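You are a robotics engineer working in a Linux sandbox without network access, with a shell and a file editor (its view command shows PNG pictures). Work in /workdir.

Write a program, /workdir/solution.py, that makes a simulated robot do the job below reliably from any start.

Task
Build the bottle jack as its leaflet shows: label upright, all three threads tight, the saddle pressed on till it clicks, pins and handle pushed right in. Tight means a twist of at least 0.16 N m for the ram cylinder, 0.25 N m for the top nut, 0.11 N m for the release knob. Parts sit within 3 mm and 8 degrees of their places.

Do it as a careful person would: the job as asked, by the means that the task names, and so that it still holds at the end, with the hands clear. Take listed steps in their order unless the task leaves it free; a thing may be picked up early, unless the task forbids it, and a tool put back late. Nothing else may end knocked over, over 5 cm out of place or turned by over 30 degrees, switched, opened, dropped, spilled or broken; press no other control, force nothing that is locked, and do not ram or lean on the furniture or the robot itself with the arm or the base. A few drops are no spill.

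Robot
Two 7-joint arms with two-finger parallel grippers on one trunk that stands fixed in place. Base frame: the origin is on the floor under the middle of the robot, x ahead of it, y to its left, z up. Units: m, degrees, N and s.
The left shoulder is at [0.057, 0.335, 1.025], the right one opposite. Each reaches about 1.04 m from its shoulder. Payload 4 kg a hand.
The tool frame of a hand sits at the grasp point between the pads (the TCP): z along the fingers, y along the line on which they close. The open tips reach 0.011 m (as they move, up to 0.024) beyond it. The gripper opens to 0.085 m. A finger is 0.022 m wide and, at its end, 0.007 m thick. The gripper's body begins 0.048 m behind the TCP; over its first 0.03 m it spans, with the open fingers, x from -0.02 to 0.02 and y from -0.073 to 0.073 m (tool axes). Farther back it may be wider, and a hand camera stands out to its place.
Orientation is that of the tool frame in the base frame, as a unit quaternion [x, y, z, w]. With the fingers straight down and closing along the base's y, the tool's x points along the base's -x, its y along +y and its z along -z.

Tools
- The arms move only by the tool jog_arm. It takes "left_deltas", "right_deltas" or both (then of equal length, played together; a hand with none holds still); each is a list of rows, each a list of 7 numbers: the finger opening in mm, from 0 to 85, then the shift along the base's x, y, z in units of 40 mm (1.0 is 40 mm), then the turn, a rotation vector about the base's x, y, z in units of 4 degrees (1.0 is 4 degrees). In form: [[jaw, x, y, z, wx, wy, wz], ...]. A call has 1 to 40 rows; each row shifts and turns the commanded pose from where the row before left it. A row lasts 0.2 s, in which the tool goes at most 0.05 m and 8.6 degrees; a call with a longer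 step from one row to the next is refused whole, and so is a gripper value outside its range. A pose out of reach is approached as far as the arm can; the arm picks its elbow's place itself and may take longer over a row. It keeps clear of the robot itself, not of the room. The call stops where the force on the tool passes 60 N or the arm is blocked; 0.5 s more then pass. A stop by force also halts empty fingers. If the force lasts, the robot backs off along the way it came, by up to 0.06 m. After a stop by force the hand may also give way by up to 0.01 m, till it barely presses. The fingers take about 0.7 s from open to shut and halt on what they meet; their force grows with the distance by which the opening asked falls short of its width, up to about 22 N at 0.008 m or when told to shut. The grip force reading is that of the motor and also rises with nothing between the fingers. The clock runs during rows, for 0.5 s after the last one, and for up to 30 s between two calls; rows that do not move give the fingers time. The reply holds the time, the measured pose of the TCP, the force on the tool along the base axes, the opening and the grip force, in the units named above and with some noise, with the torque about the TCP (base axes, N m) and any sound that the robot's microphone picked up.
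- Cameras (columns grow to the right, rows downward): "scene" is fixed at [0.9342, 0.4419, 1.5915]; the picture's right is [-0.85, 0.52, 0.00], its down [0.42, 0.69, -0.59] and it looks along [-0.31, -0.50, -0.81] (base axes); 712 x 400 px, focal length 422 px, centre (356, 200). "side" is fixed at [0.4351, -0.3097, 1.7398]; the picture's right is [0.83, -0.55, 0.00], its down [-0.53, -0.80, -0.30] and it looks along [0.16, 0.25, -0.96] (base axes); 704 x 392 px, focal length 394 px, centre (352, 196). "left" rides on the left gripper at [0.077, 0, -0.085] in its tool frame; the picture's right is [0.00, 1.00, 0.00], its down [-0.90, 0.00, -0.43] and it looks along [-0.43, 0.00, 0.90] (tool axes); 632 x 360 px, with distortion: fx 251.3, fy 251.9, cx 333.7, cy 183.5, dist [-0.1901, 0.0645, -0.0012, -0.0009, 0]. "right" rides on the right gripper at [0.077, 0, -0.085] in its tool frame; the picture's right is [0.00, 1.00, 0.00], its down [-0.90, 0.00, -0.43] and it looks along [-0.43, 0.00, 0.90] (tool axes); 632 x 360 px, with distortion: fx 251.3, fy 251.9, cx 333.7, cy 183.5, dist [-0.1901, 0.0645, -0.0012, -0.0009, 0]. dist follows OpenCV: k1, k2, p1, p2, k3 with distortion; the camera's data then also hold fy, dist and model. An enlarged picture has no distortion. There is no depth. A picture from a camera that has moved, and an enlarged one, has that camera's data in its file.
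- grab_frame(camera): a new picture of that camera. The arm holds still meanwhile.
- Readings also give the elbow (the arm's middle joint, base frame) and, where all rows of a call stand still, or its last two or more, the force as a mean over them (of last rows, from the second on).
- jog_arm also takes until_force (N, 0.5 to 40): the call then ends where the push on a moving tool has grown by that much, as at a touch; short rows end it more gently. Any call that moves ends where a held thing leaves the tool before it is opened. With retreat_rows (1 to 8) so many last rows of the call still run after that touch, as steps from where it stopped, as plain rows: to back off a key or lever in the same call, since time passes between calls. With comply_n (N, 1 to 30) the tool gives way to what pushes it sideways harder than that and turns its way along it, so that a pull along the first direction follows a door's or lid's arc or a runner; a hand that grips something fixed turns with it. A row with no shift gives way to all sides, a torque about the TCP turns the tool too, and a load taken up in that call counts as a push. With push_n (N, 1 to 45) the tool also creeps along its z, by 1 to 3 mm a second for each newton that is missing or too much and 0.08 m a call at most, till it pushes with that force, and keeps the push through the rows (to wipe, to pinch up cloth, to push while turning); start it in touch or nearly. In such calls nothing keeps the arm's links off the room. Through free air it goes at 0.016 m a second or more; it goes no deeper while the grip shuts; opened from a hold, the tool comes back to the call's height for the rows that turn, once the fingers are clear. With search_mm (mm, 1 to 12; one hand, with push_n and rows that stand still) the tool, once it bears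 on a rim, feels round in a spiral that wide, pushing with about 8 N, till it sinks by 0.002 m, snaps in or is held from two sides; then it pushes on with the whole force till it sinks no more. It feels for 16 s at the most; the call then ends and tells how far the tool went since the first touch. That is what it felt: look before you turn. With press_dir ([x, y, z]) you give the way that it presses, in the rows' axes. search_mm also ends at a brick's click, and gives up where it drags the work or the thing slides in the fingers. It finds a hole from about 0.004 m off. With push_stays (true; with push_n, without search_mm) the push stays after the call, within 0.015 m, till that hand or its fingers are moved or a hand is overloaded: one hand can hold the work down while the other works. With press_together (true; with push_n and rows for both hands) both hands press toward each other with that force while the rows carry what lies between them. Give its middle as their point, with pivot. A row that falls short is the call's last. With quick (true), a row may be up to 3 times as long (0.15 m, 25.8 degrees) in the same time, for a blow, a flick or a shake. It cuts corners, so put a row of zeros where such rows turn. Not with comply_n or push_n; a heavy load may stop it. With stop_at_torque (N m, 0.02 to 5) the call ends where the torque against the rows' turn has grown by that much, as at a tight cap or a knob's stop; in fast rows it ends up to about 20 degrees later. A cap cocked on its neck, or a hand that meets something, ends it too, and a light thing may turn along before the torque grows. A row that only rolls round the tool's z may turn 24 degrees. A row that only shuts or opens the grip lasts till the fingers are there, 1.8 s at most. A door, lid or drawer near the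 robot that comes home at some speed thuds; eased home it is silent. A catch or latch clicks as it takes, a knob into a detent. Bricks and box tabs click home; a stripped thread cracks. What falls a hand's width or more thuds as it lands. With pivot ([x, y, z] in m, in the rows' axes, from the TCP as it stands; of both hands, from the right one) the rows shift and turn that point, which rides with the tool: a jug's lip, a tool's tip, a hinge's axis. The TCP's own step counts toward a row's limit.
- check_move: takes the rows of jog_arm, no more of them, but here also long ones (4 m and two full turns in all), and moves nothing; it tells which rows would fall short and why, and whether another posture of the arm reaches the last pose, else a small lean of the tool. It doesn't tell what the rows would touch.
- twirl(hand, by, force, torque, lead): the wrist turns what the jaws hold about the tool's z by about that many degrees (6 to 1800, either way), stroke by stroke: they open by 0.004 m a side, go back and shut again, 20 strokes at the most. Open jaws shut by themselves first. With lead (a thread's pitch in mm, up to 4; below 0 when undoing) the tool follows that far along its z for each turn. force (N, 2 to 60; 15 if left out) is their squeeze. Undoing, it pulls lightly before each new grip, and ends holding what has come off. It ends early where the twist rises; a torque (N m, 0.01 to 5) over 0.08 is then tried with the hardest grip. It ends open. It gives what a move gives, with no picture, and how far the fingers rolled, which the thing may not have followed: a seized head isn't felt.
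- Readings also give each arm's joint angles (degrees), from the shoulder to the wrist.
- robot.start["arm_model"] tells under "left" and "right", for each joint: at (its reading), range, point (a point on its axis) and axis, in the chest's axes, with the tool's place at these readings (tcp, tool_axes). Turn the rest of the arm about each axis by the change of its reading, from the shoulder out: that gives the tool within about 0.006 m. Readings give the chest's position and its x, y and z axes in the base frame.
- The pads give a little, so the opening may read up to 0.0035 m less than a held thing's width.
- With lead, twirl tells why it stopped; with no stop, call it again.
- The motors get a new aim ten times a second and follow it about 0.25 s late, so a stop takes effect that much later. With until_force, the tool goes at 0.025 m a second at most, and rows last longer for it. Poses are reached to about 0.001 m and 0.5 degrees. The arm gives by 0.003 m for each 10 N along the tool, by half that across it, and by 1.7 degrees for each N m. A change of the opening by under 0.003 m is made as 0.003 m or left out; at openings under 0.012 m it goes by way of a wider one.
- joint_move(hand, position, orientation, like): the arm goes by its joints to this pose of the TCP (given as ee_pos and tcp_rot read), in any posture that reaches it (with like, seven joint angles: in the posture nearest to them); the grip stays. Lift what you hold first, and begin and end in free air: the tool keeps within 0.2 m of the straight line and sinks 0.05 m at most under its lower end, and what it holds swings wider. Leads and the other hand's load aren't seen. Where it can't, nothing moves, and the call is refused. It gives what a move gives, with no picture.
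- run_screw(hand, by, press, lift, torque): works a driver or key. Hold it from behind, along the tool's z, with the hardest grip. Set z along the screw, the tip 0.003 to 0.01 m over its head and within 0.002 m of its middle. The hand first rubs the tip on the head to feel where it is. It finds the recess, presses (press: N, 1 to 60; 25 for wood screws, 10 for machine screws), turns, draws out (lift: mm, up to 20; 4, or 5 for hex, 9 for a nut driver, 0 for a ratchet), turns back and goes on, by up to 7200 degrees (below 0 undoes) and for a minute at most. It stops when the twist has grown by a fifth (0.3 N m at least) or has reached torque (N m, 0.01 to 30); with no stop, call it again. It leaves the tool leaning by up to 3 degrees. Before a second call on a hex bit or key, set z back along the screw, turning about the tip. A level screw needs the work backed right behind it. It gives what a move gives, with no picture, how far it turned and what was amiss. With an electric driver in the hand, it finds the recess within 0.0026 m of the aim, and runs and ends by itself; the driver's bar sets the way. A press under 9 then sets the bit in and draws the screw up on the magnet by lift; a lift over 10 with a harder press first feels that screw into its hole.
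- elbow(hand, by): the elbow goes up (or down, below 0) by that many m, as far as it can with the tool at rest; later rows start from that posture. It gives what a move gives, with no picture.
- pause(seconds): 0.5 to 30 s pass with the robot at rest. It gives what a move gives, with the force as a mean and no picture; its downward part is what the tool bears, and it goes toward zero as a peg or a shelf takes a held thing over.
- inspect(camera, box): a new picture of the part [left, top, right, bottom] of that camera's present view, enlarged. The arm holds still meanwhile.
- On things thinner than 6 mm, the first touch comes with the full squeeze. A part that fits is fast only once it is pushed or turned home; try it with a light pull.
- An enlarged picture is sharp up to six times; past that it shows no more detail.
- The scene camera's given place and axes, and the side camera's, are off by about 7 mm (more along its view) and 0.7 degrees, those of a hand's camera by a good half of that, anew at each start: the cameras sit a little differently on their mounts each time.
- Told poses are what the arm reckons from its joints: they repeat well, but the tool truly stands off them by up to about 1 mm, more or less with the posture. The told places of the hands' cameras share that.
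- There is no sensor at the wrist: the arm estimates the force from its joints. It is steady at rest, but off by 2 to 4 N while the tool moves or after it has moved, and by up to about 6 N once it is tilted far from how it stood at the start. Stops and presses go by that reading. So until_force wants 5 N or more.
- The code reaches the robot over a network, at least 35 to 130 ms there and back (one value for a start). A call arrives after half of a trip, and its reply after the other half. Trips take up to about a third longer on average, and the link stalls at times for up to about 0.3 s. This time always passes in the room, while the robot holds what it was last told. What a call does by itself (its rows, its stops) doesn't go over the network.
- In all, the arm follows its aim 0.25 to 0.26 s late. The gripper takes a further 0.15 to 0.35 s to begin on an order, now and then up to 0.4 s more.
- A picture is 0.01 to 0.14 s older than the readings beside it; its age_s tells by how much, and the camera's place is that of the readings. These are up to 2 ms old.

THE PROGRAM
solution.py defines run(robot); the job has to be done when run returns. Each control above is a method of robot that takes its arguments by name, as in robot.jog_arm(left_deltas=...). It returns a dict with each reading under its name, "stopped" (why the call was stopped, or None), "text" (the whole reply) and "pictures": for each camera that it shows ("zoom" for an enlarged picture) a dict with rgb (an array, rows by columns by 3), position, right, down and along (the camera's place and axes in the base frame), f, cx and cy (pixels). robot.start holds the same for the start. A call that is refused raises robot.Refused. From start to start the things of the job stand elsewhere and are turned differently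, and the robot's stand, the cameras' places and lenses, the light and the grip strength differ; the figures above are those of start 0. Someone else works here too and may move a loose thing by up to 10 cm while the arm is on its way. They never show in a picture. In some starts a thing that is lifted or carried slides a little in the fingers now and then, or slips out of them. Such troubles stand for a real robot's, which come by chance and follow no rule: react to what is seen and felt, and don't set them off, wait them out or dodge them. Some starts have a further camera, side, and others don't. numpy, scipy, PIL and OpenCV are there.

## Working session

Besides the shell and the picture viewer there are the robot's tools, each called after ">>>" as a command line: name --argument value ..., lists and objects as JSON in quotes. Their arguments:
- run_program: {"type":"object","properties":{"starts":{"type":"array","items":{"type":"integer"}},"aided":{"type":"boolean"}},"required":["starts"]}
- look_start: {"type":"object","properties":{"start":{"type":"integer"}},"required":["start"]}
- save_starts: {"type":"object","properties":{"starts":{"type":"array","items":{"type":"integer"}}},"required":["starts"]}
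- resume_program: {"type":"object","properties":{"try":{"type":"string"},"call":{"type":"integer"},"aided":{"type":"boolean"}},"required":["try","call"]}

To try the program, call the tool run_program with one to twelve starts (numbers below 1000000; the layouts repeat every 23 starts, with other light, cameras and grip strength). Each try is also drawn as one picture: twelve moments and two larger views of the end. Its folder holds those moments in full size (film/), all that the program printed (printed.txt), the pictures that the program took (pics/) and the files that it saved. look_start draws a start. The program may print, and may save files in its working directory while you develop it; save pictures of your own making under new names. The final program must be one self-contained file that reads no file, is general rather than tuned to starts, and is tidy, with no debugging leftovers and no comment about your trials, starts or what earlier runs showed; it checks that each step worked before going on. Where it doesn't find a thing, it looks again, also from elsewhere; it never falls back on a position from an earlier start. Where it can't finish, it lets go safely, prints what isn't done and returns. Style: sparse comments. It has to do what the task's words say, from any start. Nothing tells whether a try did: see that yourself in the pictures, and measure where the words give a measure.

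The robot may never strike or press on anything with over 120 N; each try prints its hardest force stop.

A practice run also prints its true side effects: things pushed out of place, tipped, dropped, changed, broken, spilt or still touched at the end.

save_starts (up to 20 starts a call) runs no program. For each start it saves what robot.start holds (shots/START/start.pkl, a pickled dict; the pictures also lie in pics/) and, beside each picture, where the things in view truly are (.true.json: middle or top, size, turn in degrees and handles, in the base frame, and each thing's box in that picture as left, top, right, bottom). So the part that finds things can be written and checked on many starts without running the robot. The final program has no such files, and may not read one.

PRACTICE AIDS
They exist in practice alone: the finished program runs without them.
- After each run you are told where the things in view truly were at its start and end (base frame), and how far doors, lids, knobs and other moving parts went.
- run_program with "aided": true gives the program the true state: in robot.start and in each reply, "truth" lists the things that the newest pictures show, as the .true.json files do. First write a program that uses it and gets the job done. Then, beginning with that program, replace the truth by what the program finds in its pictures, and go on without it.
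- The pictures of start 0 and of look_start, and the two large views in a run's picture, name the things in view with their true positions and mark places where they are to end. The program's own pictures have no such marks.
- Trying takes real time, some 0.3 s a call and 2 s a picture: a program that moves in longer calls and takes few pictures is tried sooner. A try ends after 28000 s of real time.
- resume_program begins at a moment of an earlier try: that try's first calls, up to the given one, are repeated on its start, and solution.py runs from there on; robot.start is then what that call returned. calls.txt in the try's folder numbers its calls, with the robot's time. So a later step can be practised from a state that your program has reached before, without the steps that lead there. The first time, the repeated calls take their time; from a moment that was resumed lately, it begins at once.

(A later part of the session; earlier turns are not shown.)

```bash
cd /workdir && cat src/00_head.py src/10_hand.py src/15_shapes.py
```

```text
"""Builds the bottle jack with two arms, finding and checking every part by fitting its edges in pictures."""
import re
from collections import namedtuple
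from contextlib import suppress
from functools import cached_property, lru_cache
from itertools import product

import cv2
import numpy as np
from scipy.linalg import block_diag
from scipy.spatial.transform import Rotation

MM = 0.001
X, Y, Z = np.eye(3)


# ---------------------------------------------------------------- geometry

def unit(v):
    v = np.asarray(v, float)
    return v / np.maximum(np.linalg.norm(v, axis=-1, keepdims=True), 1e-12)


def norm(v):
    return float(np.linalg.norm(v))


def wrap(degrees, period=360):
    return (degrees + period / 2) % period - period / 2


def shift(x=0.0, y=0.0, z=0.0):
    T = np.eye(4)
    T[:3, 3] = x if np.ndim(x) else (x, y, z)
    return T


def mm(x=0.0, y=0.0, z=0.0):
    return shift(x * MM, y * MM, z * MM)


def turn(axis, degrees, about=(0, 0, 0)):
    T = np.eye(4)
    T[:3, :3] = cv2.Rodrigues(unit(axis) * np.radians(degrees))[0]
    T[:3, 3] = about - T[:3, :3] @ about
    return T


def frame(p, y, z):
    """The pose at p with that z axis and a y axis as near to y as it can be."""
    z = unit(z)
    x = unit(np.cross(y, z))
    T = shift(p)
    T[:3, :3] = np.c_[x, np.cross(z, x), z]
    return T


def inv(T):
    out = np.eye(4)
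    out[:3, :3] = T[:3, :3].T
    out[:3, 3] = -T[:3, :3].T @ T[:3, 3]
    return out


def apply(T, points):
    return np.asarray(points) @ T[:3, :3].T + T[:3, 3]


def pos(T):
    return T[:3, 3].copy()


def yaw_of(T):
    return np.degrees(np.arctan2(T[1, 0], T[0, 0]))


def angle(a, b):
    return float(np.degrees(np.arccos(np.clip(unit(a) @ unit(b), -1, 1))))


def rotvec(R):
    return Rotation.from_matrix(R[:3, :3]).as_rotvec()


def twist_of(T):
    return np.r_[T[:3, 3], rotvec(T)]


def from_twist(v):
    T = shift(v[:3])
    T[:3, :3] = cv2.Rodrigues(np.array(v[3:], float))[0]
    return T


def blend(A, B, t):
    T = from_twist(np.r_[0, 0, 0, rotvec(B[:3, :3] @ A[:3, :3].T) * t]) @ A
    T[:3, 3] = pos(A) + (pos(B) - pos(A)) * t
    return T


def apart(A, B):
    """Distance and angle in degrees between two poses."""
    return norm(pos(A) - pos(B)), np.degrees(norm(rotvec(inv(A) @ B)))


def adjoint(T):
    R = T[:3, :3]
    return np.block([[R, np.cross(pos(T), R.T).T], [0 * R, R]])


def slack(F, along, about):
    """Weighs a small motion by how far, in mm and degrees, it may go along and about the axes of F."""
    return adjoint(inv(F)) / np.r_[np.ones(3) * along * MM, np.ones(3) * np.radians(about)][:, None]


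EYE = np.eye(4)
ALONG_X = turn(Y, 90)
ALONG_Y = turn(X, -90)


class Solid:
    """A box (three half sizes) or a tube (inner radius, outer radius, half length) about the origin of T."""

    def __init__(self, T, size, tube=False):
        self.T, self.size, self.tube = T, np.asarray(size, float), tube
        self.radius = norm(self.size[1:] if tube else self.size)
        half = np.abs(T[:3, :3]) @ (self.size[[1, 1, 2]] if tube else self.size)
        self.low, self.high = T[:3, 3] - half, T[:3, 3] + half

    def moved(self, T):
        return Solid(T @ self.T, self.size, self.tube)

    def local(self, points):
        return (points - self.T[:3, 3]) @ self.T[:3, :3]

    def distance(self, points):
        p = self.local(points)
        if self.tube:
            inner, outer, half = self.size
            r = np.hypot(p[:, 0], p[:, 1])
            d = np.c_[np.maximum(r - outer, inner - r) if inner else r - outer, np.abs(p[:, 2]) - half]
        else:
            d = np.abs(p) - self.size
        return np.linalg.norm(np.maximum(d, 0), axis=1) + np.minimum(d.max(1), 0)

    def hides(self, points, eye, skin=0.7 * MM):
        p = self.local(points)
        d = self.local(eye) - p + 1e-12
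        axes = [2] if self.tube else [0, 1, 2]
        half = np.maximum(self.size[axes] - skin, 0.2 * MM)
        a, b = (-half - p[:, axes]) / d[:, axes], (half - p[:, axes]) / d[:, axes]
        near, far = np.maximum(np.minimum(a, b).max(1), 0), np.minimum(np.maximum(a, b).min(1), 1)
        if not self.tube:
            return near < far
        dd = (d[:, :2] ** 2).sum(1)
        mid = -(p[:, :2] * d[:, :2]).sum(1) / dd
        miss = (p[:, :2] ** 2).sum(1) - mid ** 2 * dd
        out = np.sqrt(np.maximum((self.size[1] - skin) ** 2 - miss, 0) / dd)
        near, far = np.maximum(near, mid - out), np.minimum(far, mid + out)
        if not self.size[0]:
            return near < far
        bore = np.sqrt(np.maximum((self.size[0] + skin) ** 2 - miss, 0) / dd)
        return (near < far) & ((near < mid - bore) | (far > mid + bore))

    def surface(self, spacing):
        def ticks(half):
            return np.linspace(-half, half, int(np.ceil(2 * half / spacing)) + 1)
        if not self.tube:
            grid = np.stack(np.meshgrid(*map(ticks, self.size)), -1).reshape(-1, 3)
            return apply(self.T, grid[(np.abs(grid) > self.size - 1e-9).any(1)])
        inner, outer, half = self.size
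        radii = (inner + outer) / 2 + ticks((outer - inner) / 2)
        circles = [(outer, z) for z in ticks(half)] + [(r, z) for r in radii[:-1] for z in (-half, half)]
        return apply(self.T, np.concatenate([circle(r, z, int(6.3 * r / spacing) + 1) for r, z in circles]))


def circle(r, z, count):
    a = np.arange(count) * 2 * np.pi / count
    return np.c_[r * np.cos(a), r * np.sin(a), np.full(count, z)]


def block(x0, x1, y0, y1, z0, z1, T=EYE):
    return Solid(T @ mm((x0 + x1) / 2, (y0 + y1) / 2, (z0 + z1) / 2), np.abs([x1 - x0, y1 - y0, z1 - z0]) * MM / 2)


def tube(inner, outer, z0, z1, T=EYE):
    return Solid(T @ mm(z=(z0 + z1) / 2), np.array([inner, outer, (z1 - z0) / 2]) * MM, True)


def hidden(points, eye, solids):
    out = np.zeros(len(points), bool)
    if not len(points):
        return out
    middle = points.mean(0)
    reach = np.sqrt(((points - middle) ** 2).sum(1).max())
    ray = eye - middle
    for s in solids:
        c = s.T[:3, 3] - middle
        if norm(c - ray * np.clip(c @ ray / (ray @ ray), 0, 1)) < reach + s.radius:
            out |= s.hides(points, eye)
    return out


def clearance(points, solids, reach):
    """The distance of each point from the nearest solid, up to reach."""
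    flat = points.reshape(-1, 3)
    order = np.argsort(flat[:, 2])
    flat = flat[order]
    x, y, z = np.ascontiguousarray(flat.T)
    low, high = flat.min(0) - reach, flat.max(0) + reach
    nearest = np.full(len(flat), reach)
    for s in solids:
        if (s.low < high).all() and (s.high > low).all():
            (x0, y0, z0), (x1, y1, z1) = s.low - reach, s.high + reach
            a, b = np.searchsorted(z, (z0, z1))
            i = a + np.flatnonzero((x[a:b] > x0) & (x[a:b] < x1) & (y[a:b] > y0) & (y[a:b] < y1))
            if len(i):
                nearest[i] = np.minimum(nearest[i], s.distance(flat[i]))
    out = np.empty(len(flat))
    out[order] = nearest
    return out.reshape(points.shape[:-1])


Edges = namedtuple("Edges", "at along weight")


class Shape:
    """Skins, for their creases and outlines, and plain solids, for what they hide or hit. Sizes are in mm."""

    def __init__(self, *pieces):
        pieces = [p for piece in pieces for p in (piece if isinstance(piece, list) else [piece])]
        self.solids = [p for p in pieces if isinstance(p, Solid)]
        skins = [p for p in pieces if not isinstance(p, Solid)]
        self.at, self.along, self.length, self.left, self.right = map(np.concatenate, zip(*skins))
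        self.levels = [(normals * self.at).sum(1) for normals in (self.left, self.right)]
        self.sharp = (self.left * self.right).sum(1) < 0.85
        self.hull = np.concatenate([s.surface(6 * MM) for s in self.solids])
        self.centre = (self.hull.min(0) + self.hull.max(0)) / 2
        self.radius = np.linalg.norm(self.at - self.centre, axis=1).max()

    def placed(self, T):
        return [s.moved(T) for s in self.solids]

    def seen(self, T, eye, others=(), count=None):
        """The edges that show from eye, in the shape's own frame; with count, about that many samples of them."""
        local = apply(inv(T), eye)
        a, b = (normals @ local > level for normals, level in zip((self.left, self.right), self.levels))
        i = np.flatnonzero((a != b) | (self.sharp & a))
        weight = self.length[i] * np.where(a[i] != b[i], 1.0, 0.5)
        if count and count < len(i):
            i = i[np.searchsorted(np.cumsum(weight), (np.arange(count) + 0.5) / count * weight.sum())]
            weight = np.full(count, weight.sum() / count)
        shows = ~hidden(self.at[i], local, self.solids) & ~hidden(apply(T, self.at[i]), eye, others)
        return Edges(self.at[i[shows]], self.along[i[shows]], weight[shows])


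def loft(rings, T=EYE, spacing=2.5 * MM):
    """Edge samples of the skin over closed rings, each with the normals of the faces on its two sides."""
    v = apply(T, np.array(rings) * MM)
    nxt = np.roll(v, -1, 1)
    face = unit(np.cross(nxt[1:] - v[:-1], v[1:] - nxt[:-1]))
    start = np.r_[v[1:-1].reshape(-1, 3), v[:-1].reshape(-1, 3)]
    end = np.r_[nxt[1:-1].reshape(-1, 3), v[1:].reshape(-1, 3)]
    left = np.r_[face[:-1].reshape(-1, 3), face.reshape(-1, 3)]
    right = np.r_[face[1:].reshape(-1, 3), np.roll(face, 1, 1).reshape(-1, 3)]
    length = np.linalg.norm(end - start, axis=1)
    count = np.where((left * right).sum(1) < 0.9999, np.ceil(length / spacing), 0).astype(int)
    i = np.repeat(np.arange(len(count)), count)
    t = (np.arange(len(i)) - (np.cumsum(count) - count)[i] + 0.5) / count[i]
    return start[i] + (end - start)[i] * t[:, None], unit(end - start)[i], length[i] / count[i], left[i], right[i]


def lathe(profile, T=EYE, sides=48):
    """The profile (radius, height) runs outward along the bottom, up the outside and inward along the top."""
    return loft([circle(r, z, sides) for r, z in profile], T)


def prism(outline, z0, z1, bevel=0.0, T=EYE):
    outline = np.array(outline, float)
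    middle = (outline.min(0) + outline.max(0)) / 2
    half = outline.max(0) - middle
    inset = middle + (outline - middle) * (1 - bevel / half)
    levels = [(outline * 0 + middle, z0), (inset, z0), (outline, z0 + bevel),
              (outline, z1 - bevel), (inset, z1), (outline * 0 + middle, z1)]
    if not bevel:
        levels = levels[:2] + levels[4:]
    return loft([np.c_[o, np.full(len(o), z)] for o, z in levels], T)


def rectangle(x0, x1, y0, y1, radius=0.0):
    corners = [(x1 - radius, y1 - radius), (x0 + radius, y1 - radius), (x0 + radius, y0 + radius), (x1 - radius, y0 + radius)]
    arc = np.radians(np.linspace(0, 90, 7) if radius else [0])
    return [(x + radius * np.cos(a + k * np.pi / 2), y + radius * np.sin(a + k * np.pi / 2))
            for k, (x, y) in enumerate(corners) for a in arc]


def barrel(inner, outer, z0, z1, bevel=0.0, mouth=0.0, T=EYE):
    middle = (inner + outer) / 2 if inner else 0
    profile = [(middle, z0), (outer - bevel, z0), (outer, z0 + bevel), (outer, z1 - bevel), (outer - bevel, z1)]
    if inner:
        profile += [(inner + mouth, z1), (inner, z1 - mouth), (inner, z0 + mouth), (inner + mouth, z0)]
    profile.append((middle, z0 if inner else z1))
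    profile = [p for p, before in zip(profile, [None] + profile) if p != before]
    return [lathe(profile, T), tube(inner, outer, z0, z1, T)]


def slab(x0, x1, y0, y1, z0, z1, bevel=0.0, radius=0.0):
    return [prism(rectangle(x0, x1, y0, y1, radius), z0, z1, bevel), block(x0, x1, y0, y1, z0, z1)]


def mouth(radius, bevel, T):
    """The rim of a hole that goes down T's z axis."""
    return lathe([(radius + 2, 0), (radius + bevel, 0), (radius, -bevel), (radius, -2)], T, 32)


def cross_hole(y, z, half):
    return [mouth(5.4, 1, mm(side * half, y, z) @ turn(Y, side * 90)) for side in (-1, 1)]


def clevis_head(y, z0, z1):
    outline = [(10, -z0), (-10, -z0), (-10, 2 - z1), (-8, -z1), (8, -z1), (10, 2 - z1)]
    return [prism(outline, -6, 6, 0.4, mm(0, y) @ turn(Z, 90) @ ALONG_Y), block(-6, 6, y - 10, y + 10, z0, z1),
            *cross_hole(y, z1 - 11, 6)]


def torus(middle, thick):
    a = np.radians(np.arange(-1, 17) * 22.5)
    return [lathe(np.c_[middle + thick * np.cos(a), thick + thick * np.sin(a)]),
            tube(middle - thick, middle + thick, 0, 2 * thick)]

# ---------------------------------------------------------------- the gripper

MOUNT = frame([0.077, 0, -0.0845], [-0.9026, 0, -0.4305], [-0.4305, 0, 0.9026])


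def tip_reach(opening):
    """How far the fingertips stand beyond the TCP at that opening, in mm."""
    return np.sqrt(57.5 ** 2 - (opening / 2 - 5.7) ** 2) - 34


def link(a, b, thick, wide):
    a, b = np.array([0, *a]), np.array([0, *b])
    return block(-thick, thick, -wide, wide, -thick / 2, norm(b - a) + thick / 2, frame(a * MM, X, b - a))


@lru_cache(None)
def gripper(opening):
    """Pads and the rest of the hand as solids in the tool frame; the opening is in whole mm."""
    y, tip = opening / 2, tip_reach(opening)
    knuckle = np.array([y + 7.5, tip - 44.5])
    swing = np.arctan2(37, 44) - np.arctan2(knuckle[0] - 13.2, knuckle[1] + 77.5)
    crank = np.array([30.6, -83.5]) + 31.8 * np.array([np.cos(swing - 0.13), np.sin(swing - 0.13)])
    pads = [block(-11, 11, y, y + 7.5, tip - 37.5, tip)]
    body = [block(-8, 8, y + 7, y + 13, tip - 40, tip - 9),
            block(-13.5, 13.5, y + 1, y + 29, tip - 56, tip - 38),
            link((13.2, -77.5), knuckle, 6, 19.5),
            link(crank, knuckle + (18, -6.5), 6, 14),
            link((30.6, -83.5), crank, 7, 10)]
    pads, body = ([s.moved(turn(Z, a)) for s in side for a in (0, 180)] for side in (pads, body))
    body += [block(-30, 30, -38, 38, -100, -64), tube(0, 43, -220, -88),
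             block(30, 100, -24, 24, -128, -72), block(0, 85, -48, 48, -205, -140)]
    return pads, body


@lru_cache(None)
def hand_points(opening, coarse):
    """Points over the hand, each with the room that it needs."""
    pads, body = gripper(opening)
    groups = [(pads + [body[0], body[5]], 4, 0.8), (body[1:5] + body[6:10], 8, 3), (body[10:], 14, 8)]
    return np.concatenate([np.c_[p, np.full(len(p), margin * MM)] for solids, spacing, margin in groups
                           for p in (s.surface(spacing * MM * (2 if coarse else 1)) for s in solids)])


@lru_cache(None)
def hand_corners(opening):
    """The corners of the pads, the knuckles and the camera, with the room that each needs over the table."""
    pads, body = gripper(opening)
    groups = [(pads, 1.7), ([body[1], body[3], body[6], body[8]], 8), (body[-2:], 15)]
    signs = np.array(list(product((-1, 1), repeat=3)))
    return np.concatenate([np.c_[apply(s.T, signs * s.size), np.full(8, floor * MM)] for solids, floor in groups for s in solids])


def pad_faces(opening):
    """The edges of the pads' light side faces, which the hand's camera always sees."""
    y, tip = opening / 2, tip_reach(opening)
    lines = [((y + 1.5, tip - 36), (y + 1.5, tip - 4)), ((y + 6.6, tip - 36), (y + 6.6, tip - 13)),
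             ((y + 2, tip - 37), (y + 6.1, tip - 37))]
    lines = np.array([[(11, side * y, z) for y, z in line] for line in lines for side in (-1, 1)]) * MM
    at = np.linspace(lines[:, 0], lines[:, 1], 12)
    span = np.broadcast_to(lines[:, 1] - lines[:, 0], at.shape).reshape(-1, 3)
    return Edges(at.reshape(-1, 3), unit(span), np.sqrt(np.linalg.norm(span, axis=1) * 0.03) / 12)


def pad_patches(opening):
    """Points on those light faces, and points on the dark fingers round them."""
    y, tip = opening / 2, tip_reach(opening)
    light = [(a, b) for a in (2.4, 5.7) for b in (16, 23, 30, 35.8)]
    dark = [(7.8, 18), (7.8, 24), (7.8, 30), (0.4, 20), (0.4, 30), (4, 38.6)]
    return [np.array([(11, side * (y + a), tip - b) for a, b in patch for side in (-1, 1)]) * MM for patch in (light, dark)]


# ---------------------------------------------------------------- the things, each with its leading end at z = 0

BASE = Shape(slab(-60, 40, -105, 37, 0, 16, 0.6, 12), barrel(28.5, 33, 15, 31, 1.1, 1.3), barrel(16.3, 20.2, 15, 30, 0.4, 1),
             tube(20, 29, 15, 19.8), clevis_head(-54, 15, 96), barrel(7.2, 12, 15, 56, 1, 1, mm(0, -84)),
             barrel(4.1, 10, 15, 28, 0.8, 0.8, mm(-43, -44)))
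KNOB = Shape(tube(0, 2, 0, 3), barrel(0, 4, 2.5, 12, 0.4), barrel(0, 6.5, 11, 17, 0.5), barrel(0, 12.6, 16, 27, 0.6))
O_RING = Shape(torus(26, 2))
WIPER = Shape(torus(14.6, 2.1))
CYLINDER = Shape(barrel(12.5, 16, 0, 118, 0.9, 0.3),
                 lathe([(15.4, 10.6), (16, 11.2), (16, 12)]), lathe([(16, 106), (16, 106.8), (15.4, 107.4)]))
TANK = Shape(barrel(25, 28, 0, 100, 0.6, 0.6))
RAM = Shape(barrel(0, 12, 0, 149, 1), mouth(6, 1, mm(z=149)))
NUT = Shape(barrel(12.3, 28.3, 0, 12, 1), prism(circle(25.3, 0, 6)[:, :2], 11, 26, 0.6), tube(17.1, 22.5, 12, 26),
            mouth(17.1, 1, mm(z=26)), mouth(12.3, 0.5, mm(z=21.3)), tube(12.3, 18, 12, 21.3),
            [block(-12.6, 12.6, 18, 21.9, 12, 26, turn(Z, a)) for a in range(0, 360, 60)])
SADDLE = Shape(barrel(0, 5.8, 0, 11, 0.8), barrel(0, 18, 10, 20, 0.8))
PLUNGER = Shape(barrel(0, 7, 0, 58, 0.8), clevis_head(0, 57, 80))
LEVER = Shape(slab(-9.5, 9.5, -43.7, 13.6, 0, 25.4, 0.3), cross_hole(0, 10.7, 9.5), cross_hole(-30, 10.7, 9.5),
              barrel(8.25, 11, -82.1, -43.2, 0.85, 0.85, mm(z=13.5) @ ALONG_Y))
PIN = Shape(barrel(0, 5, 0, 31, 1), barrel(0, 8, 30, 40, 0.8))
HANDLE = Shape(barrel(5.8, 7.8, 0, 116.4, 0.6), barrel(0, 9.8, 115.4, 190, 1.7))


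def pedestal(x, y, outer, spigot):
    return [*barrel(0, outer, 17, 27, 0.3, T=mm(x, y)), tube(0, spigot, 27, 30, mm(x, y))]


def cradle(x0, x1, y, half, top):
    return [p for side in (-1, 1) for p in slab(x0, x1, *sorted((y + side * half, y + side * (half - 3.5))), 17, top)]


SEAL_BOARD = Shape(slab(-130, 130, -88, 88, 0, 18, 0.6, 4), pedestal(-91, -45, 26.8, 22.5), pedestal(-79, 52, 15.5, 11),
                   mouth(16.5, 0.5, mm(91, -46, 18)), mouth(12.5, 0.5, mm(8, 52, 18)))
PUMP_BOARD = Shape(slab(-125, 125, -95, 95, 0, 18, 0.6, 4), [p for y in (62, 4) for p in cradle(-92, -68, y, 9, 35)],
                   [p for x in (-65, 0, 60) for p in cradle(x - 8, x + 8, -65, 12.5, 38)],
                   mouth(7.5, 0.5, mm(39, 65, 18)), mouth(6.5, 0.5, mm(99, 66, 18)), mouth(4.5, 0.5, mm(98, 4, 18)))
```

```bash
cd /workdir && cat src/30_arm.py src/50_plan.py
```

```text
# ---------------------------------------------------------------- the arms

PARKS = {"left": (0.32, 0.48, 1.14), "right": (0.32, -0.35, 1.14)}


class Trouble(Exception):
    """A step went wrong in a way that calls for a fresh look and another try."""


class Refusal(Trouble):
    """The robot declined a call and did not move."""


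class Stuck(Exception):
    """The job cannot go on."""


def upright(point, heading):
    """The pose with the fingers straight down and the camera looking along heading."""
    return frame(point, np.cross(Z, heading), -Z)


def zyz(R, sign):
    return np.c_[np.arctan2(sign * R[:, 1, 2], sign * R[:, 0, 2]), sign * np.arccos(np.clip(R[:, 2, 2], -1, 1)),
                 np.arctan2(sign * R[:, 2, 1], -sign * R[:, 2, 0])]


class Linkage:
    """The kinematics of one arm, for many postures at once."""
    SWIVELS = np.radians([0, -15, 15, -35, 35, -60, 60])
    NEAREST, FARTHEST = 0.27, 0.729

    def __init__(self, model, chest):
        self.zero, self.range = np.array(model["at"]), np.array(model["range"])
        self.points, self.axes = apply(chest, model["point"]), unit(model["axis"]) @ chest[:3, :3].T
        self.tool = chest @ frame(model["tcp"], *model["tool_axes"][1:])
        (tool,), (points,), (axes,) = self.forward(np.zeros(7))
        self.signs, self.upright = np.sign(axes @ (Y + Z)), tool[:3, :3]
        self.shoulder = np.r_[points[0, :2], points[1, 2]]
        self.upper, self.lower, self.hand = np.diff([*points[1::2, 2], tool[2, 3]])

    def forward(self, q):
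        """The tool's poses, and the points and directions of the joints' axes."""
        angles = np.radians(np.atleast_2d(q) - self.zero)
        T, points, axes = np.tile(EYE, (len(angles), 1, 1)), [], []
        for point, axis, a in zip(self.points, self.axes, angles.T):
            points.append(T[:, :3, :3] @ point + T[:, :3, 3])
            axes.append(T[:, :3, :3] @ axis)
            step = np.tile(EYE, (len(angles), 1, 1))
            step[:, :3, :3] = Rotation.from_rotvec(np.outer(a, axis)).as_matrix()
            step[:, :3, 3] = point - step[:, :3, :3] @ point
            T = T @ step
        return T @ self.tool, np.stack(points, 1), np.stack(axes, 1)

    def wrist(self, T):
        return T[..., :3, 3] - self.hand * T[..., :3, 2] - self.shoulder

    def reach(self, T):
        return np.linalg.norm(self.wrist(T), axis=-1)

    def ideal(self, T, swivel, flip):
        """The closed solution for an arm whose axes meet in the shoulder and in the wrist."""
        n = unit(self.wrist(T))
        d = np.clip(self.reach(T), 0.15, self.upper + self.lower - 1e-4)
        up = unit(Z - n * n[:, 2:])
        out = np.cos(swivel)[:, None] * up + np.sin(swivel)[:, None] * np.cross(n, up)
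        lift = np.arccos((self.upper ** 2 + d ** 2 - self.lower ** 2) / (2 * self.upper * d))[:, None]
        bend = np.arccos((d ** 2 - self.upper ** 2 - self.lower ** 2) / (2 * self.upper * self.lower))
        x, z = np.sin(lift) * n - np.cos(lift) * out, np.cos(lift) * n + np.sin(lift) * out
        upper = np.stack([x, np.cross(z, x), z], 2)
        lower = upper @ Rotation.from_rotvec(np.outer(bend, Y)).as_matrix()
        hand = lower.transpose(0, 2, 1) @ T[:, :3, :3] @ self.upright.T
        lean = np.where((z[:, :2] * n[:, :2]).sum(1) < 0, -1, 1)
        return np.degrees(np.c_[zyz(upper, lean), bend, zyz(hand, flip)]) * self.signs

    def postures(self, poses):
        """The ways to take the tool through these poses with one kind of posture, and the strain of each."""
        swivel, flip = (a.ravel() for a in np.meshgrid(self.SWIVELS, (1, -1)))
        wanted = np.tile(poses, (len(swivel), 1, 1))
        aim = wanted.copy()
        for _ in range(3):
            q = self.ideal(aim, np.repeat(swivel, len(poses)), np.repeat(flip, len(poses)))
            miss = wanted[:, :3, 3] - self.forward(q)[0][:, :3, 3]
            aim[:, :3, 3] += miss
        q = q.reshape(len(swivel), len(poses), 7)
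        room = np.minimum(q - self.range[:, 0], self.range[:, 1] - q).min((1, 2))
        smooth = np.abs(np.diff(q, axis=1)).max((1, 2), initial=0) < 45
        ok = (np.abs(miss).reshape(len(q), -1).max(1) < 3 * MM) & (room > 8) & smooth & (np.abs(q[..., 4]).max(1) < 115)
        straight = np.maximum(20 - np.abs(q[:, :, 3::2]), 0).max((1, 2))
        strain = np.abs(q[..., 2]).max(1) / 60 + np.maximum(25 - room, 0) / 12 + straight / 10
        return q[ok], strain[ok]

    def easiest(self, T):
        postures, strain = self.postures([T])
        return postures[np.argsort(strain)[:2], 0]

    def bones(self, points):
        ends = points[:, [1, 3, 5, 6]]
        return np.concatenate([np.linspace(ends[:, k], ends[:, k + 1], 7, axis=1) for k in range(3)], 1)

    def raised(self, q, by):
        for _ in range(4):
            (tool,), (points,), (axes,) = self.forward(q)
            J = np.r_[np.cross(axes, pos(tool) - points).T, 0.15 * axes.T]
            q = q + np.degrees(J.T @ np.linalg.solve(J @ J.T + 0.004 * np.eye(6), np.r_[by / 4, 0, 0, 0]))
        return np.clip(q, self.range[:, 0] + 5, self.range[:, 1] - 5)


class Arm:
    """One arm with its gripper and camera. The opening is in mm; aim is the pose last commanded."""

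    def __init__(self, robot, name):
        start = robot.start
        self.robot, self.name, self.side = robot, name, 1 if name == "left" else -1
        self.linkage = Linkage(start["arm_model"][name], frame(start["chest position"], *start["chest axes"][1:]))
        self.lens, self.mount = start["pictures"][name], MOUNT
        self.load, self.held, self.hold, self.white = None, EYE, None, None
        self.engaged = self.clicked = False
        self.read(start)
        self.aim, self.jaw = self.T, min(self.opening, 85)
        self.park = upright(PARKS[name], X - 0.6 * self.side * Y)
        self.home, self.partner = self.linkage.easiest(self.park)[0], None

    def read(self, reply):
        self.T = shift(reply[f"{self.name}_ee_pos"])
        self.T[:3, :3] = Rotation.from_quat(reply[f"{self.name}_tcp_rot"]).as_matrix()
        self.q = np.array(reply[f"{self.name}_joint angles"])
        self.opening, self.squeeze = reply[f"{self.name}_opening"] / MM, reply[f"{self.name}_grip_force"]
        self.force = np.array(reply[f"{self.name}_contact_force"])
        self.stop, self.text = reply["stopped"] or "", reply["text"]
        self.clicked |= bool(re.search("heard:.*(snap|click)", self.text))

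    def order(self, control, aim, **arguments):
        try:
            self.read(getattr(self.robot, control)(**arguments))
        except self.robot.Refused as refusal:
            raise Refusal(f"{control} was refused: {refusal}") from None
        self.aim = self.T if self.stop or aim is None else aim
        if self.load and "left the tool" in self.stop:
            self.opening = self.robot.pause(seconds=1)[f"{self.name}_opening"] / MM
        if self.load and self.opening < 2:
            self.lose()

    def lose(self):
        part, self.load = self.load, None
        raise Trouble(f"the {part.name} is no longer in the fingers")

    def jog(self, rows, aim, **options):
        rows = [[float(self.jaw), *map(float, row)] for row in rows]
        self.order("jog_arm", aim, **{f"{self.name}_deltas": rows}, **options)

    def grip(self, opening):
        self.jaw = min(opening, 85)
        self.jog([np.zeros(6)], self.aim)

    def glide(self, legs, touch=10):
        """Goes straight through the poses, each at its own mm a row, and tells whether nothing stopped it."""
        rows, last = [], self.aim
        for T, step in legs:
            way, swing = pos(T) - pos(last), np.degrees(rotvec(T[:3, :3] @ last[:3, :3].T))
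            count = int(np.ceil(max(norm(way) / (step * MM), norm(swing) / 5, 0.1)))
            rows += [(np.r_[way / 0.04, swing / 4] / count, blend(last, T, (k + 1) / count)) for k in range(count)]
            last = T
        for k in range(0, len(rows), 40):
            steps, poses = zip(*rows[k:k + 40])
            self.jog(steps, poses[-1], **({"until_force": touch} if touch else {}))
            if self.stop:
                return False
        return True

    def move(self, T, step=10, touch=None):
        return self.glide([(T, step)], touch)

    def bear(self, way, force, depth=np.inf):
        """Presses that way, harder and harder but not sideways, till it clicks or that force or depth is reached.
        Then it eases off and tells how many mm the tool went."""
        aim, start, rest, lead = self.aim, pos(self.T), self.force, np.zeros(3)
        self.clicked, gone, push = False, np.zeros(3), np.zeros(3)
        for _ in range(24):
            aside = gone + 0.3 * push
            lead += way * np.clip((force - way @ push) / 3, 1.5, 4) - 0.6 * (aside - way * (way @ aside))
            self.move(shift(lead * MM) @ aim, 1.5)
            gone, push = (pos(self.T) - start) / MM, rest - self.force
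            if self.stop or self.clicked or way @ gone > depth or way @ push > force:
                break
        self.move(shift(way * (way @ gone) * MM) @ aim, 4)
        return way @ gone

    def swing(self, q, T=None):
        """Goes to the posture q by the joints, in pieces short enough to keep to that line."""
        for like in np.linspace(self.q, q, int(np.abs(q - self.q).max() / 45) + 2)[1:-1]:
            self.assume(like)
        self.assume(q, T)

    def assume(self, q, T=None, halvings=3):
        T = self.linkage.forward(q)[0][0] if T is None else T
        try:
            self.order("joint_move", T, hand=self.name, position=pos(T).tolist(),
                       orientation=Rotation.from_matrix(T[:3, :3]).as_quat().tolist(), like=q.tolist())
        except Refusal:
            if halvings:
                self.assume((self.q + q) / 2, None, halvings - 1)
                self.assume(q, T, halvings - 1)
            else:
                self.move(T, 10, 15)
        if self.stop:
            raise Trouble(f"the {self.name} arm {self.stop}")

    def rolled(self):
        found = re.search(r"rolled\D*?(\d+)", self.text)
        return max(int(found[1]), 30) if found else 100

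    def fingers(self):
        pads, body = gripper(int(round(self.opening)))
        return [s.moved(self.T) for s in pads + body[:-3]]

    def bulk(self, q):
        (tool,), (points,), _ = self.linkage.forward(q)
        ends = [points[1], points[3], points[5], apply(tool, Z * 0.02)]
        return [tube(0, radius, -20, norm(b - a) / MM + 20, frame(a, unit(b - a)[[1, 2, 0]] * (1, -1, 2), b - a))
                for a, b, radius in zip(ends, ends[1:], (60, 55, 110))]

    def box(self, points, border):
        """The part of the camera's picture that holds these points of the tool frame, as far as it sees them."""
        c = apply(inv(self.mount), points)
        xy = np.clip(c[:, :2] / np.maximum(c[:, 2:], 0.01), -2, 2)
        r2, (k1, k2) = (xy ** 2).sum(1, keepdims=True), self.lens["dist"][:2]
        size = np.array(self.lens["rgb"].shape[1::-1])
        uv = np.clip(xy * (1 + k1 * r2 + k2 * r2 ** 2) * self.lens["f"] + (self.lens["cx"], self.lens["cy"]), 0, size)
        half = size / 2 * np.clip(((np.ptp(uv, axis=0) + 2 * border) / size).max(), 1 / 6, 1)
        middle = np.clip((uv.min(0) + uv.max(0)) / 2, half, size - half)
        return [int(round(v)) for v in (*(middle - half), *(middle + half))]

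    def enlarge(self, box):
        picture = self.robot.inspect(camera=self.name, box=box)["pictures"]["zoom"]
        self.T = frame(pos(self.T), *(camera_pose(picture) @ inv(MOUNT))[:3, 1:3].T)
        return View(picture, self.T @ self.mount, self.fingers(), self.white)

    def shoot(self, points, border=8):
        return self.enlarge(self.box(apply(inv(self.T), points), border))

    def shoot_load(self, way):
        """A picture of the held part without its background, which shifts as the hand goes that way and back."""
        box, here = self.box(apply(self.held, self.load.shape.hull), 22), self.aim
        self.move(shift(way) @ here, 8)
        other = self.enlarge(box)
        self.move(here, 8)
        view = self.enlarge(box)
        view.keep_shared(other)
        return view

    def overlook(self, low, high):
        """A picture of the table between low and high, joined from enlarged ones."""
        xs, ys = (np.linspace(a, b, 4) for a, b in zip(low, high))
        patches = [np.array(list(product(xs[i:i + 2], ys[j:j + 2], [TABLE]))) for i, j in product(range(3), repeat=2)]
        view = mosaic([self.shoot(patch) for patch in patches], low, high, TABLE)
        self.white = view.white = view.neutral()
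        return view

    def calibrate(self):
        """Finds how the camera truly sits on the hand from the pads in its pictures."""
        to_camera, shots = inv(MOUNT), []
        for opening in (85, 45, 12):
            self.grip(opening)
            edges = pad_faces(self.opening)
            view = self.shoot(apply(self.T, edges.at), 22)
            view.T = EYE
            edges = Edges(apply(to_camera, edges.at), edges.along @ MOUNT[:3, :3], edges.weight)
            shots.append((view, edges, [apply(to_camera, p) for p in pad_patches(self.opening)]))
        ticks = np.arange(-12, 12.1, 0.8) * MM
        shifts = np.stack(np.meshgrid(ticks, ticks, ticks[::2] * 1.4), -1).reshape(-1, 3)
        contrast = sum(sign * np.log(view.colours(shifts[:, None] + patch).mean(2) + 30).mean(1)
                       for view, _, patches in shots for sign, patch in zip((1, -1), patches))
        found = solve(lambda T, spread: [match(view, T, edges, spread) for view, edges, _ in shots],
                      shift(shifts[contrast.argmax()]), slack(EYE, 4, 0.35), (0.8, 0.5, 0.3, 0.2, 0.15), 0.01)
        self.mount = MOUNT @ inv(found.T)
        return found.score > 0.4


# ---------------------------------------------------------------- planning

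BACK = 40
HOVER = 12
Stance = namedtuple("Stance", "cost arm hold tool look postures")


def gaps(points, poses, solids, reach):
    """For each pose of the tool, how much room these points have to spare."""
    world = points[:, :3] @ poses[:, :3, :3].transpose(0, 2, 1) + poses[:, None, :3, 3]
    return (clearance(world, solids, reach + points[:, 3].max()) - points[:, 3]).min(1)


class Site:
    """A pose T at which to take hold of a part or let go of it, over a top at level, with the way out for the part.
    The target of a site on the jack is the point that the hand's camera has to see past the part."""

    def __init__(self, part, T, out, level, solids, toll=0.0, target=None, grips=None, sweep=0, lean=EYE):
        self.part, self.T, self.out, self.level, self.solids, self.toll = part, T @ lean, out, level, solids, toll
        self.target, self.grips, self.sweep, self.lean = target, grips or part.grips, sweep, lean
        self.estimates, self.stances = {}, {}

    def estimate(self, arm):
        """The cost of each hold at each spin, going by tilt, reach, balance and the top alone."""
        if arm not in self.estimates:
            grips, linkage = self.grips, arm.linkage
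            tools = self.T @ grips.tools
            tilt = np.degrees(np.arccos(np.clip(-tools[..., 2, 2], -1, 1)))
            wrist = linkage.wrist(tools)
            reach = np.max([np.linalg.norm(wrist + way, axis=-1) for way in (0, self.out, -BACK * MM * tools[..., :3, 2])], 0)
            lever = ((grips.spots - self.part.middle) @ self.T[:3, :3].T * np.cross(tools[..., :3, 1], Z)).sum(-1)
            lever = np.abs(lever) / (self.part.overhang * MM) * self.out.any()
            cost = grips.costs + (tilt / 55) ** 2 + (np.maximum(reach - 0.68, 0) / 0.035) ** 3 + lever ** 2
            cost += (np.maximum(-arm.side * wrist[..., 1] - 0.35, 0) / 0.15) ** 2
            ok = (tilt < 76) & (lever < 1.5)
            if self.target is not None:
                cost += 2 * np.maximum(tools[..., :3, 0] @ self.T[:3, 2], 0)
            elif self.out.any() and not self.part.soft:
                ok &= np.abs(tools[..., 2, 1]) < 0.27
                cost += 4 * np.abs(tools[..., 2, 1])
            ok &= (reach < linkage.FARTHEST) & (np.linalg.norm(wrist, axis=-1) > linkage.NEAREST)
            corners, up = grips.corners[np.nonzero(ok)[1]], tools[ok][:, None, 2]
            ok[ok] = ((corners[..., :3] * up[..., :3]).sum(-1) + up[..., 3] - corners[..., 3]).min(1, initial=9) > self.level
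            self.estimates[arm] = np.where(ok, cost, np.inf).astype(np.float32)
        return self.estimates[arm]

    def stance(self, arm, index):
        """The best way for that arm to take that hold here, with all obstacles and its joints' limits weighed."""
        if (arm, index) not in self.stances:
            costs, best = self.estimate(arm)[:, index], Stance(np.inf, *[None] * 5)
            for spin in np.argsort(costs):
                if costs[spin] + 0.3 >= best.cost:
                    break
                found = self.weigh(arm, self.grips.holds[index], self.T @ self.grips.tools[spin, index], costs[spin])
                best = found if found and found.cost < best.cost else best
            self.stances[arm, index] = best
        return self.stances[arm, index]

    def weigh(self, arm, hold, tool, cost):
        near = [tool @ turn(Z, a) for a in np.linspace(0, self.sweep, 1 + abs(self.sweep) // 15)]
        near += [tool @ mm(z=-d) for d in (BACK / 2, BACK)]
        points = hand_points(round(hold.width + hold.gap), False)
        spare = gaps(points, np.array(near), self.solids, 6 * MM).min()
        shut = gaps(hand_points(round(hold.width), False), tool[None], self.solids, 6 * MM)[0]
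        if spare < 0 or self.out.any() and shut < (-0.9 if self.part.soft else 0.5) * MM:
            return None
        look = self.lookout(hold, tool)
        away = [shift(self.out / 2) @ tool, shift(self.out) @ tool, look] if self.out.any() else []
        if away and gaps(hand_points(round(hold.width), True), np.array(away), self.solids, MM).min() < 0:
            return None
        postures, strain = arm.linkage.postures(np.array([near[-1], *near[:-2], *away]))
        if len(postures):
            bones = arm.linkage.bones(arm.linkage.forward(postures.reshape(-1, 7))[1]).reshape(len(postures), -1, 3)
            apart_from = clearance(bones, arm.partner.bulk(arm.partner.home), 0.12) - 0.025
            free = np.min([clearance(bones, self.solids, 0.1), bones[..., 2] - TABLE, apart_from], (0, 2)) > 0.075
            postures, strain = postures[free], strain[free]
        if not len(postures) or arm.linkage.reach(look) > arm.linkage.FARTHEST:
            return None
        high = points[apply(tool, points[:, :3])[:, 2] > self.level + 9 * MM]
        crowding = max(1 - gaps(high, tool[None], self.solids, 6 * MM)[0] / (6 * MM), 0)
        return Stance(cost + crowding + strain.min() / 2, arm, hold, tool, look, postures[strain < strain.min() + 0.7])

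    def lookout(self, hold, tool):
        """Where the hand waits with the part: at the end of the way out, or beside it so that the target shows."""
        hover = shift(self.out) @ tool
        if self.target is None:
            return hover
        axis = self.T[:3, 2]
        aside = unit(np.cross(axis, np.cross(axis, tool[:3, 0])))
        screens = [s.moved(hover) for s in gripper(round(hold.width))[0]] + self.part.shape.placed(shift(self.out) @ self.T)
        offsets = np.r_[np.outer((0, 12, 24, 36), aside), np.outer((26, -26), np.cross(axis, aside))] * MM
        seen = ~hidden(self.target - offsets - aside * 3 * MM, pos(hover @ MOUNT), screens)
        free = clearance(apply(shift(self.out) @ self.T, self.part.shape.hull) + offsets[:, None], self.solids, 5 * MM).min(1) > 4 * MM
        return shift(offsets[(seen & free).argmax()]) @ hover

    def best(self, arms):
        """The best stance here over all holds."""
        choices = sorted((cost, k, index) for k, arm in enumerate(arms) for index, cost in enumerate(self.estimate(arm).min(0)))
        best = Stance(np.inf, *[None] * 5)
        for cost, k, index in choices:
            if cost + 0.3 >= best.cost:
                break
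            best = min(best, self.stance(arms[k], index), key=lambda stance: stance.cost)
        return best


Move = namedtuple("Move", "total start end pick place")


def first_move(starts, stops, goals, arms):
    """The first move of the cheapest chain of up to three that takes a part from a start over stops to a goal."""
    sites = starts + stops + goals
    costs = np.array([[site.estimate(arm).min(0) + 0.5 for arm in arms] for site in sites])
    shape, costs = costs.shape[1:], costs.reshape(len(sites), -1)
    tolls, known = np.array([site.toll for site in sites]), set()
    for _ in range(2500):
        at, legs, ends = np.where(np.arange(len(sites)) < len(starts), tolls, np.inf), [], []
        for _ in range(3 if stops else 1):
            taken = at[:, None] + costs
            given = taken.min(0) + costs
            at = given.min(1) + tolls
            legs.append((taken.argmin(0), given.argmin(1)))
            ends.append(at[-len(goals):].copy())
            at[:len(starts)] = at[-len(goals):] = np.inf
        last, goal = np.unravel_index(np.argmin(ends), np.shape(ends))
        if ends[last][goal] == np.inf:
            return None
        site, chain = len(sites) - len(goals) + goal, []
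        for came, holds in legs[last::-1]:
            chain += [(site, holds[site]), (came[holds[site]], holds[site])]
            site = chain[-1][0]

        def stance(site, hold):
            k, index = np.unravel_index(hold, shape)
            return sites[site].stance(arms[k], index)
        fresh = [link for link in [chain[0], *chain[:0:-1]] if link not in known]
        if not fresh:
            return Move(ends[last][goal], sites[chain[-1][0]], sites[chain[-2][0]], stance(*chain[-1]), stance(*chain[-2]))
        known.add(fresh[0])
        costs[fresh[0]] = stance(*fresh[0]).cost
    return None


def find_route(arm, targets, solids):
    """Postures that take the arm, and what it holds, to one of the target postures clear of everything."""
    linkage, points = arm.linkage, hand_points(round(arm.opening), True)
    if arm.load:
        points = np.r_[points, np.c_[apply(arm.held, arm.load.shape.hull[::3]), 0 * arm.load.shape.hull[::3, 0]]]
    solids = solids + [block(-700, 700, -900, 900, -100, 0, shift(0.9, 0, TABLE))]
    targets = sorted(targets, key=lambda q: np.abs(q - arm.q).max() + np.abs(q - arm.q).sum() / 3)

    start = linkage.bones(linkage.forward(arm.q)[1])
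    berth, nearest = min(0.06, clearance(start, solids, 0.1).min() - 3 * MM), min(0.12, start[0, -1, 0] - 3 * MM)

    def passes(a, b, ends, spare, ramp):
        tools, joints, _ = linkage.forward(np.linspace(a, b, int(np.abs(b - a).max() / 2.5) + 2))
        gone = np.abs(tools[:, None] - ends)[..., :3, :].max(2) @ (0.04, 0.04, 0.04, 1)
        need = np.minimum((spare + ramp * gone).min(1), 25 * MM)
        bones = linkage.bones(joints)
        return ((linkage.reach(tools[1:]) < 0.733).all() and (bones[:, -1, 0] > nearest).all()
                and clearance(bones, solids, 0.1).min() > berth and (gaps(points, tools, solids, 25 * MM) >= need).all())

    def lifted(q, rise, back):
        tool = linkage.forward(q)[0][0]
        inward = -unit(linkage.wrist(tool) * (1, 1, 0)) * (linkage.reach(tool) > 0.62)
        return linkage.raised(q, rise * unit(Z + inward / 3 - back * tool[:3, 2]))

    rng = np.random.default_rng(0)
    rises = [(0, 0), (0.06, 0), (0, 0.06), (0.06, 0.06), (0.12, 0.06), (0.06, 0.12), (0.14, 0.14), (0.22, 0.22)]
    for k, (first, second) in enumerate(rises + list(rng.uniform(0.03, 0.25, (60, 2)))):
        for q, back in product(targets[:2], (0, 4)):
            ends = linkage.forward([arm.q, q])[0]
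            spare = gaps(points, ends, solids, 25 * MM)
            spare = np.minimum(spare * 0.6, (spare[0], 25 * MM)) - MM
            vias = [lifted(end, rise, back) for end, rise in ((arm.q, first), (q, second)) if rise]
            if k >= len(rises):
                vias.insert(1, lifted(np.mean(vias, axis=0) + rng.normal(0, 12, 7), 0.1, 0))
            if all(passes(a, b, ends, spare, 3 / (15 + k)) for a, b in zip([arm.q, *vias], [*vias, q])):
                return [*vias, q]
    raise Trouble(f"there is no clear way for the {arm.name} arm")
```

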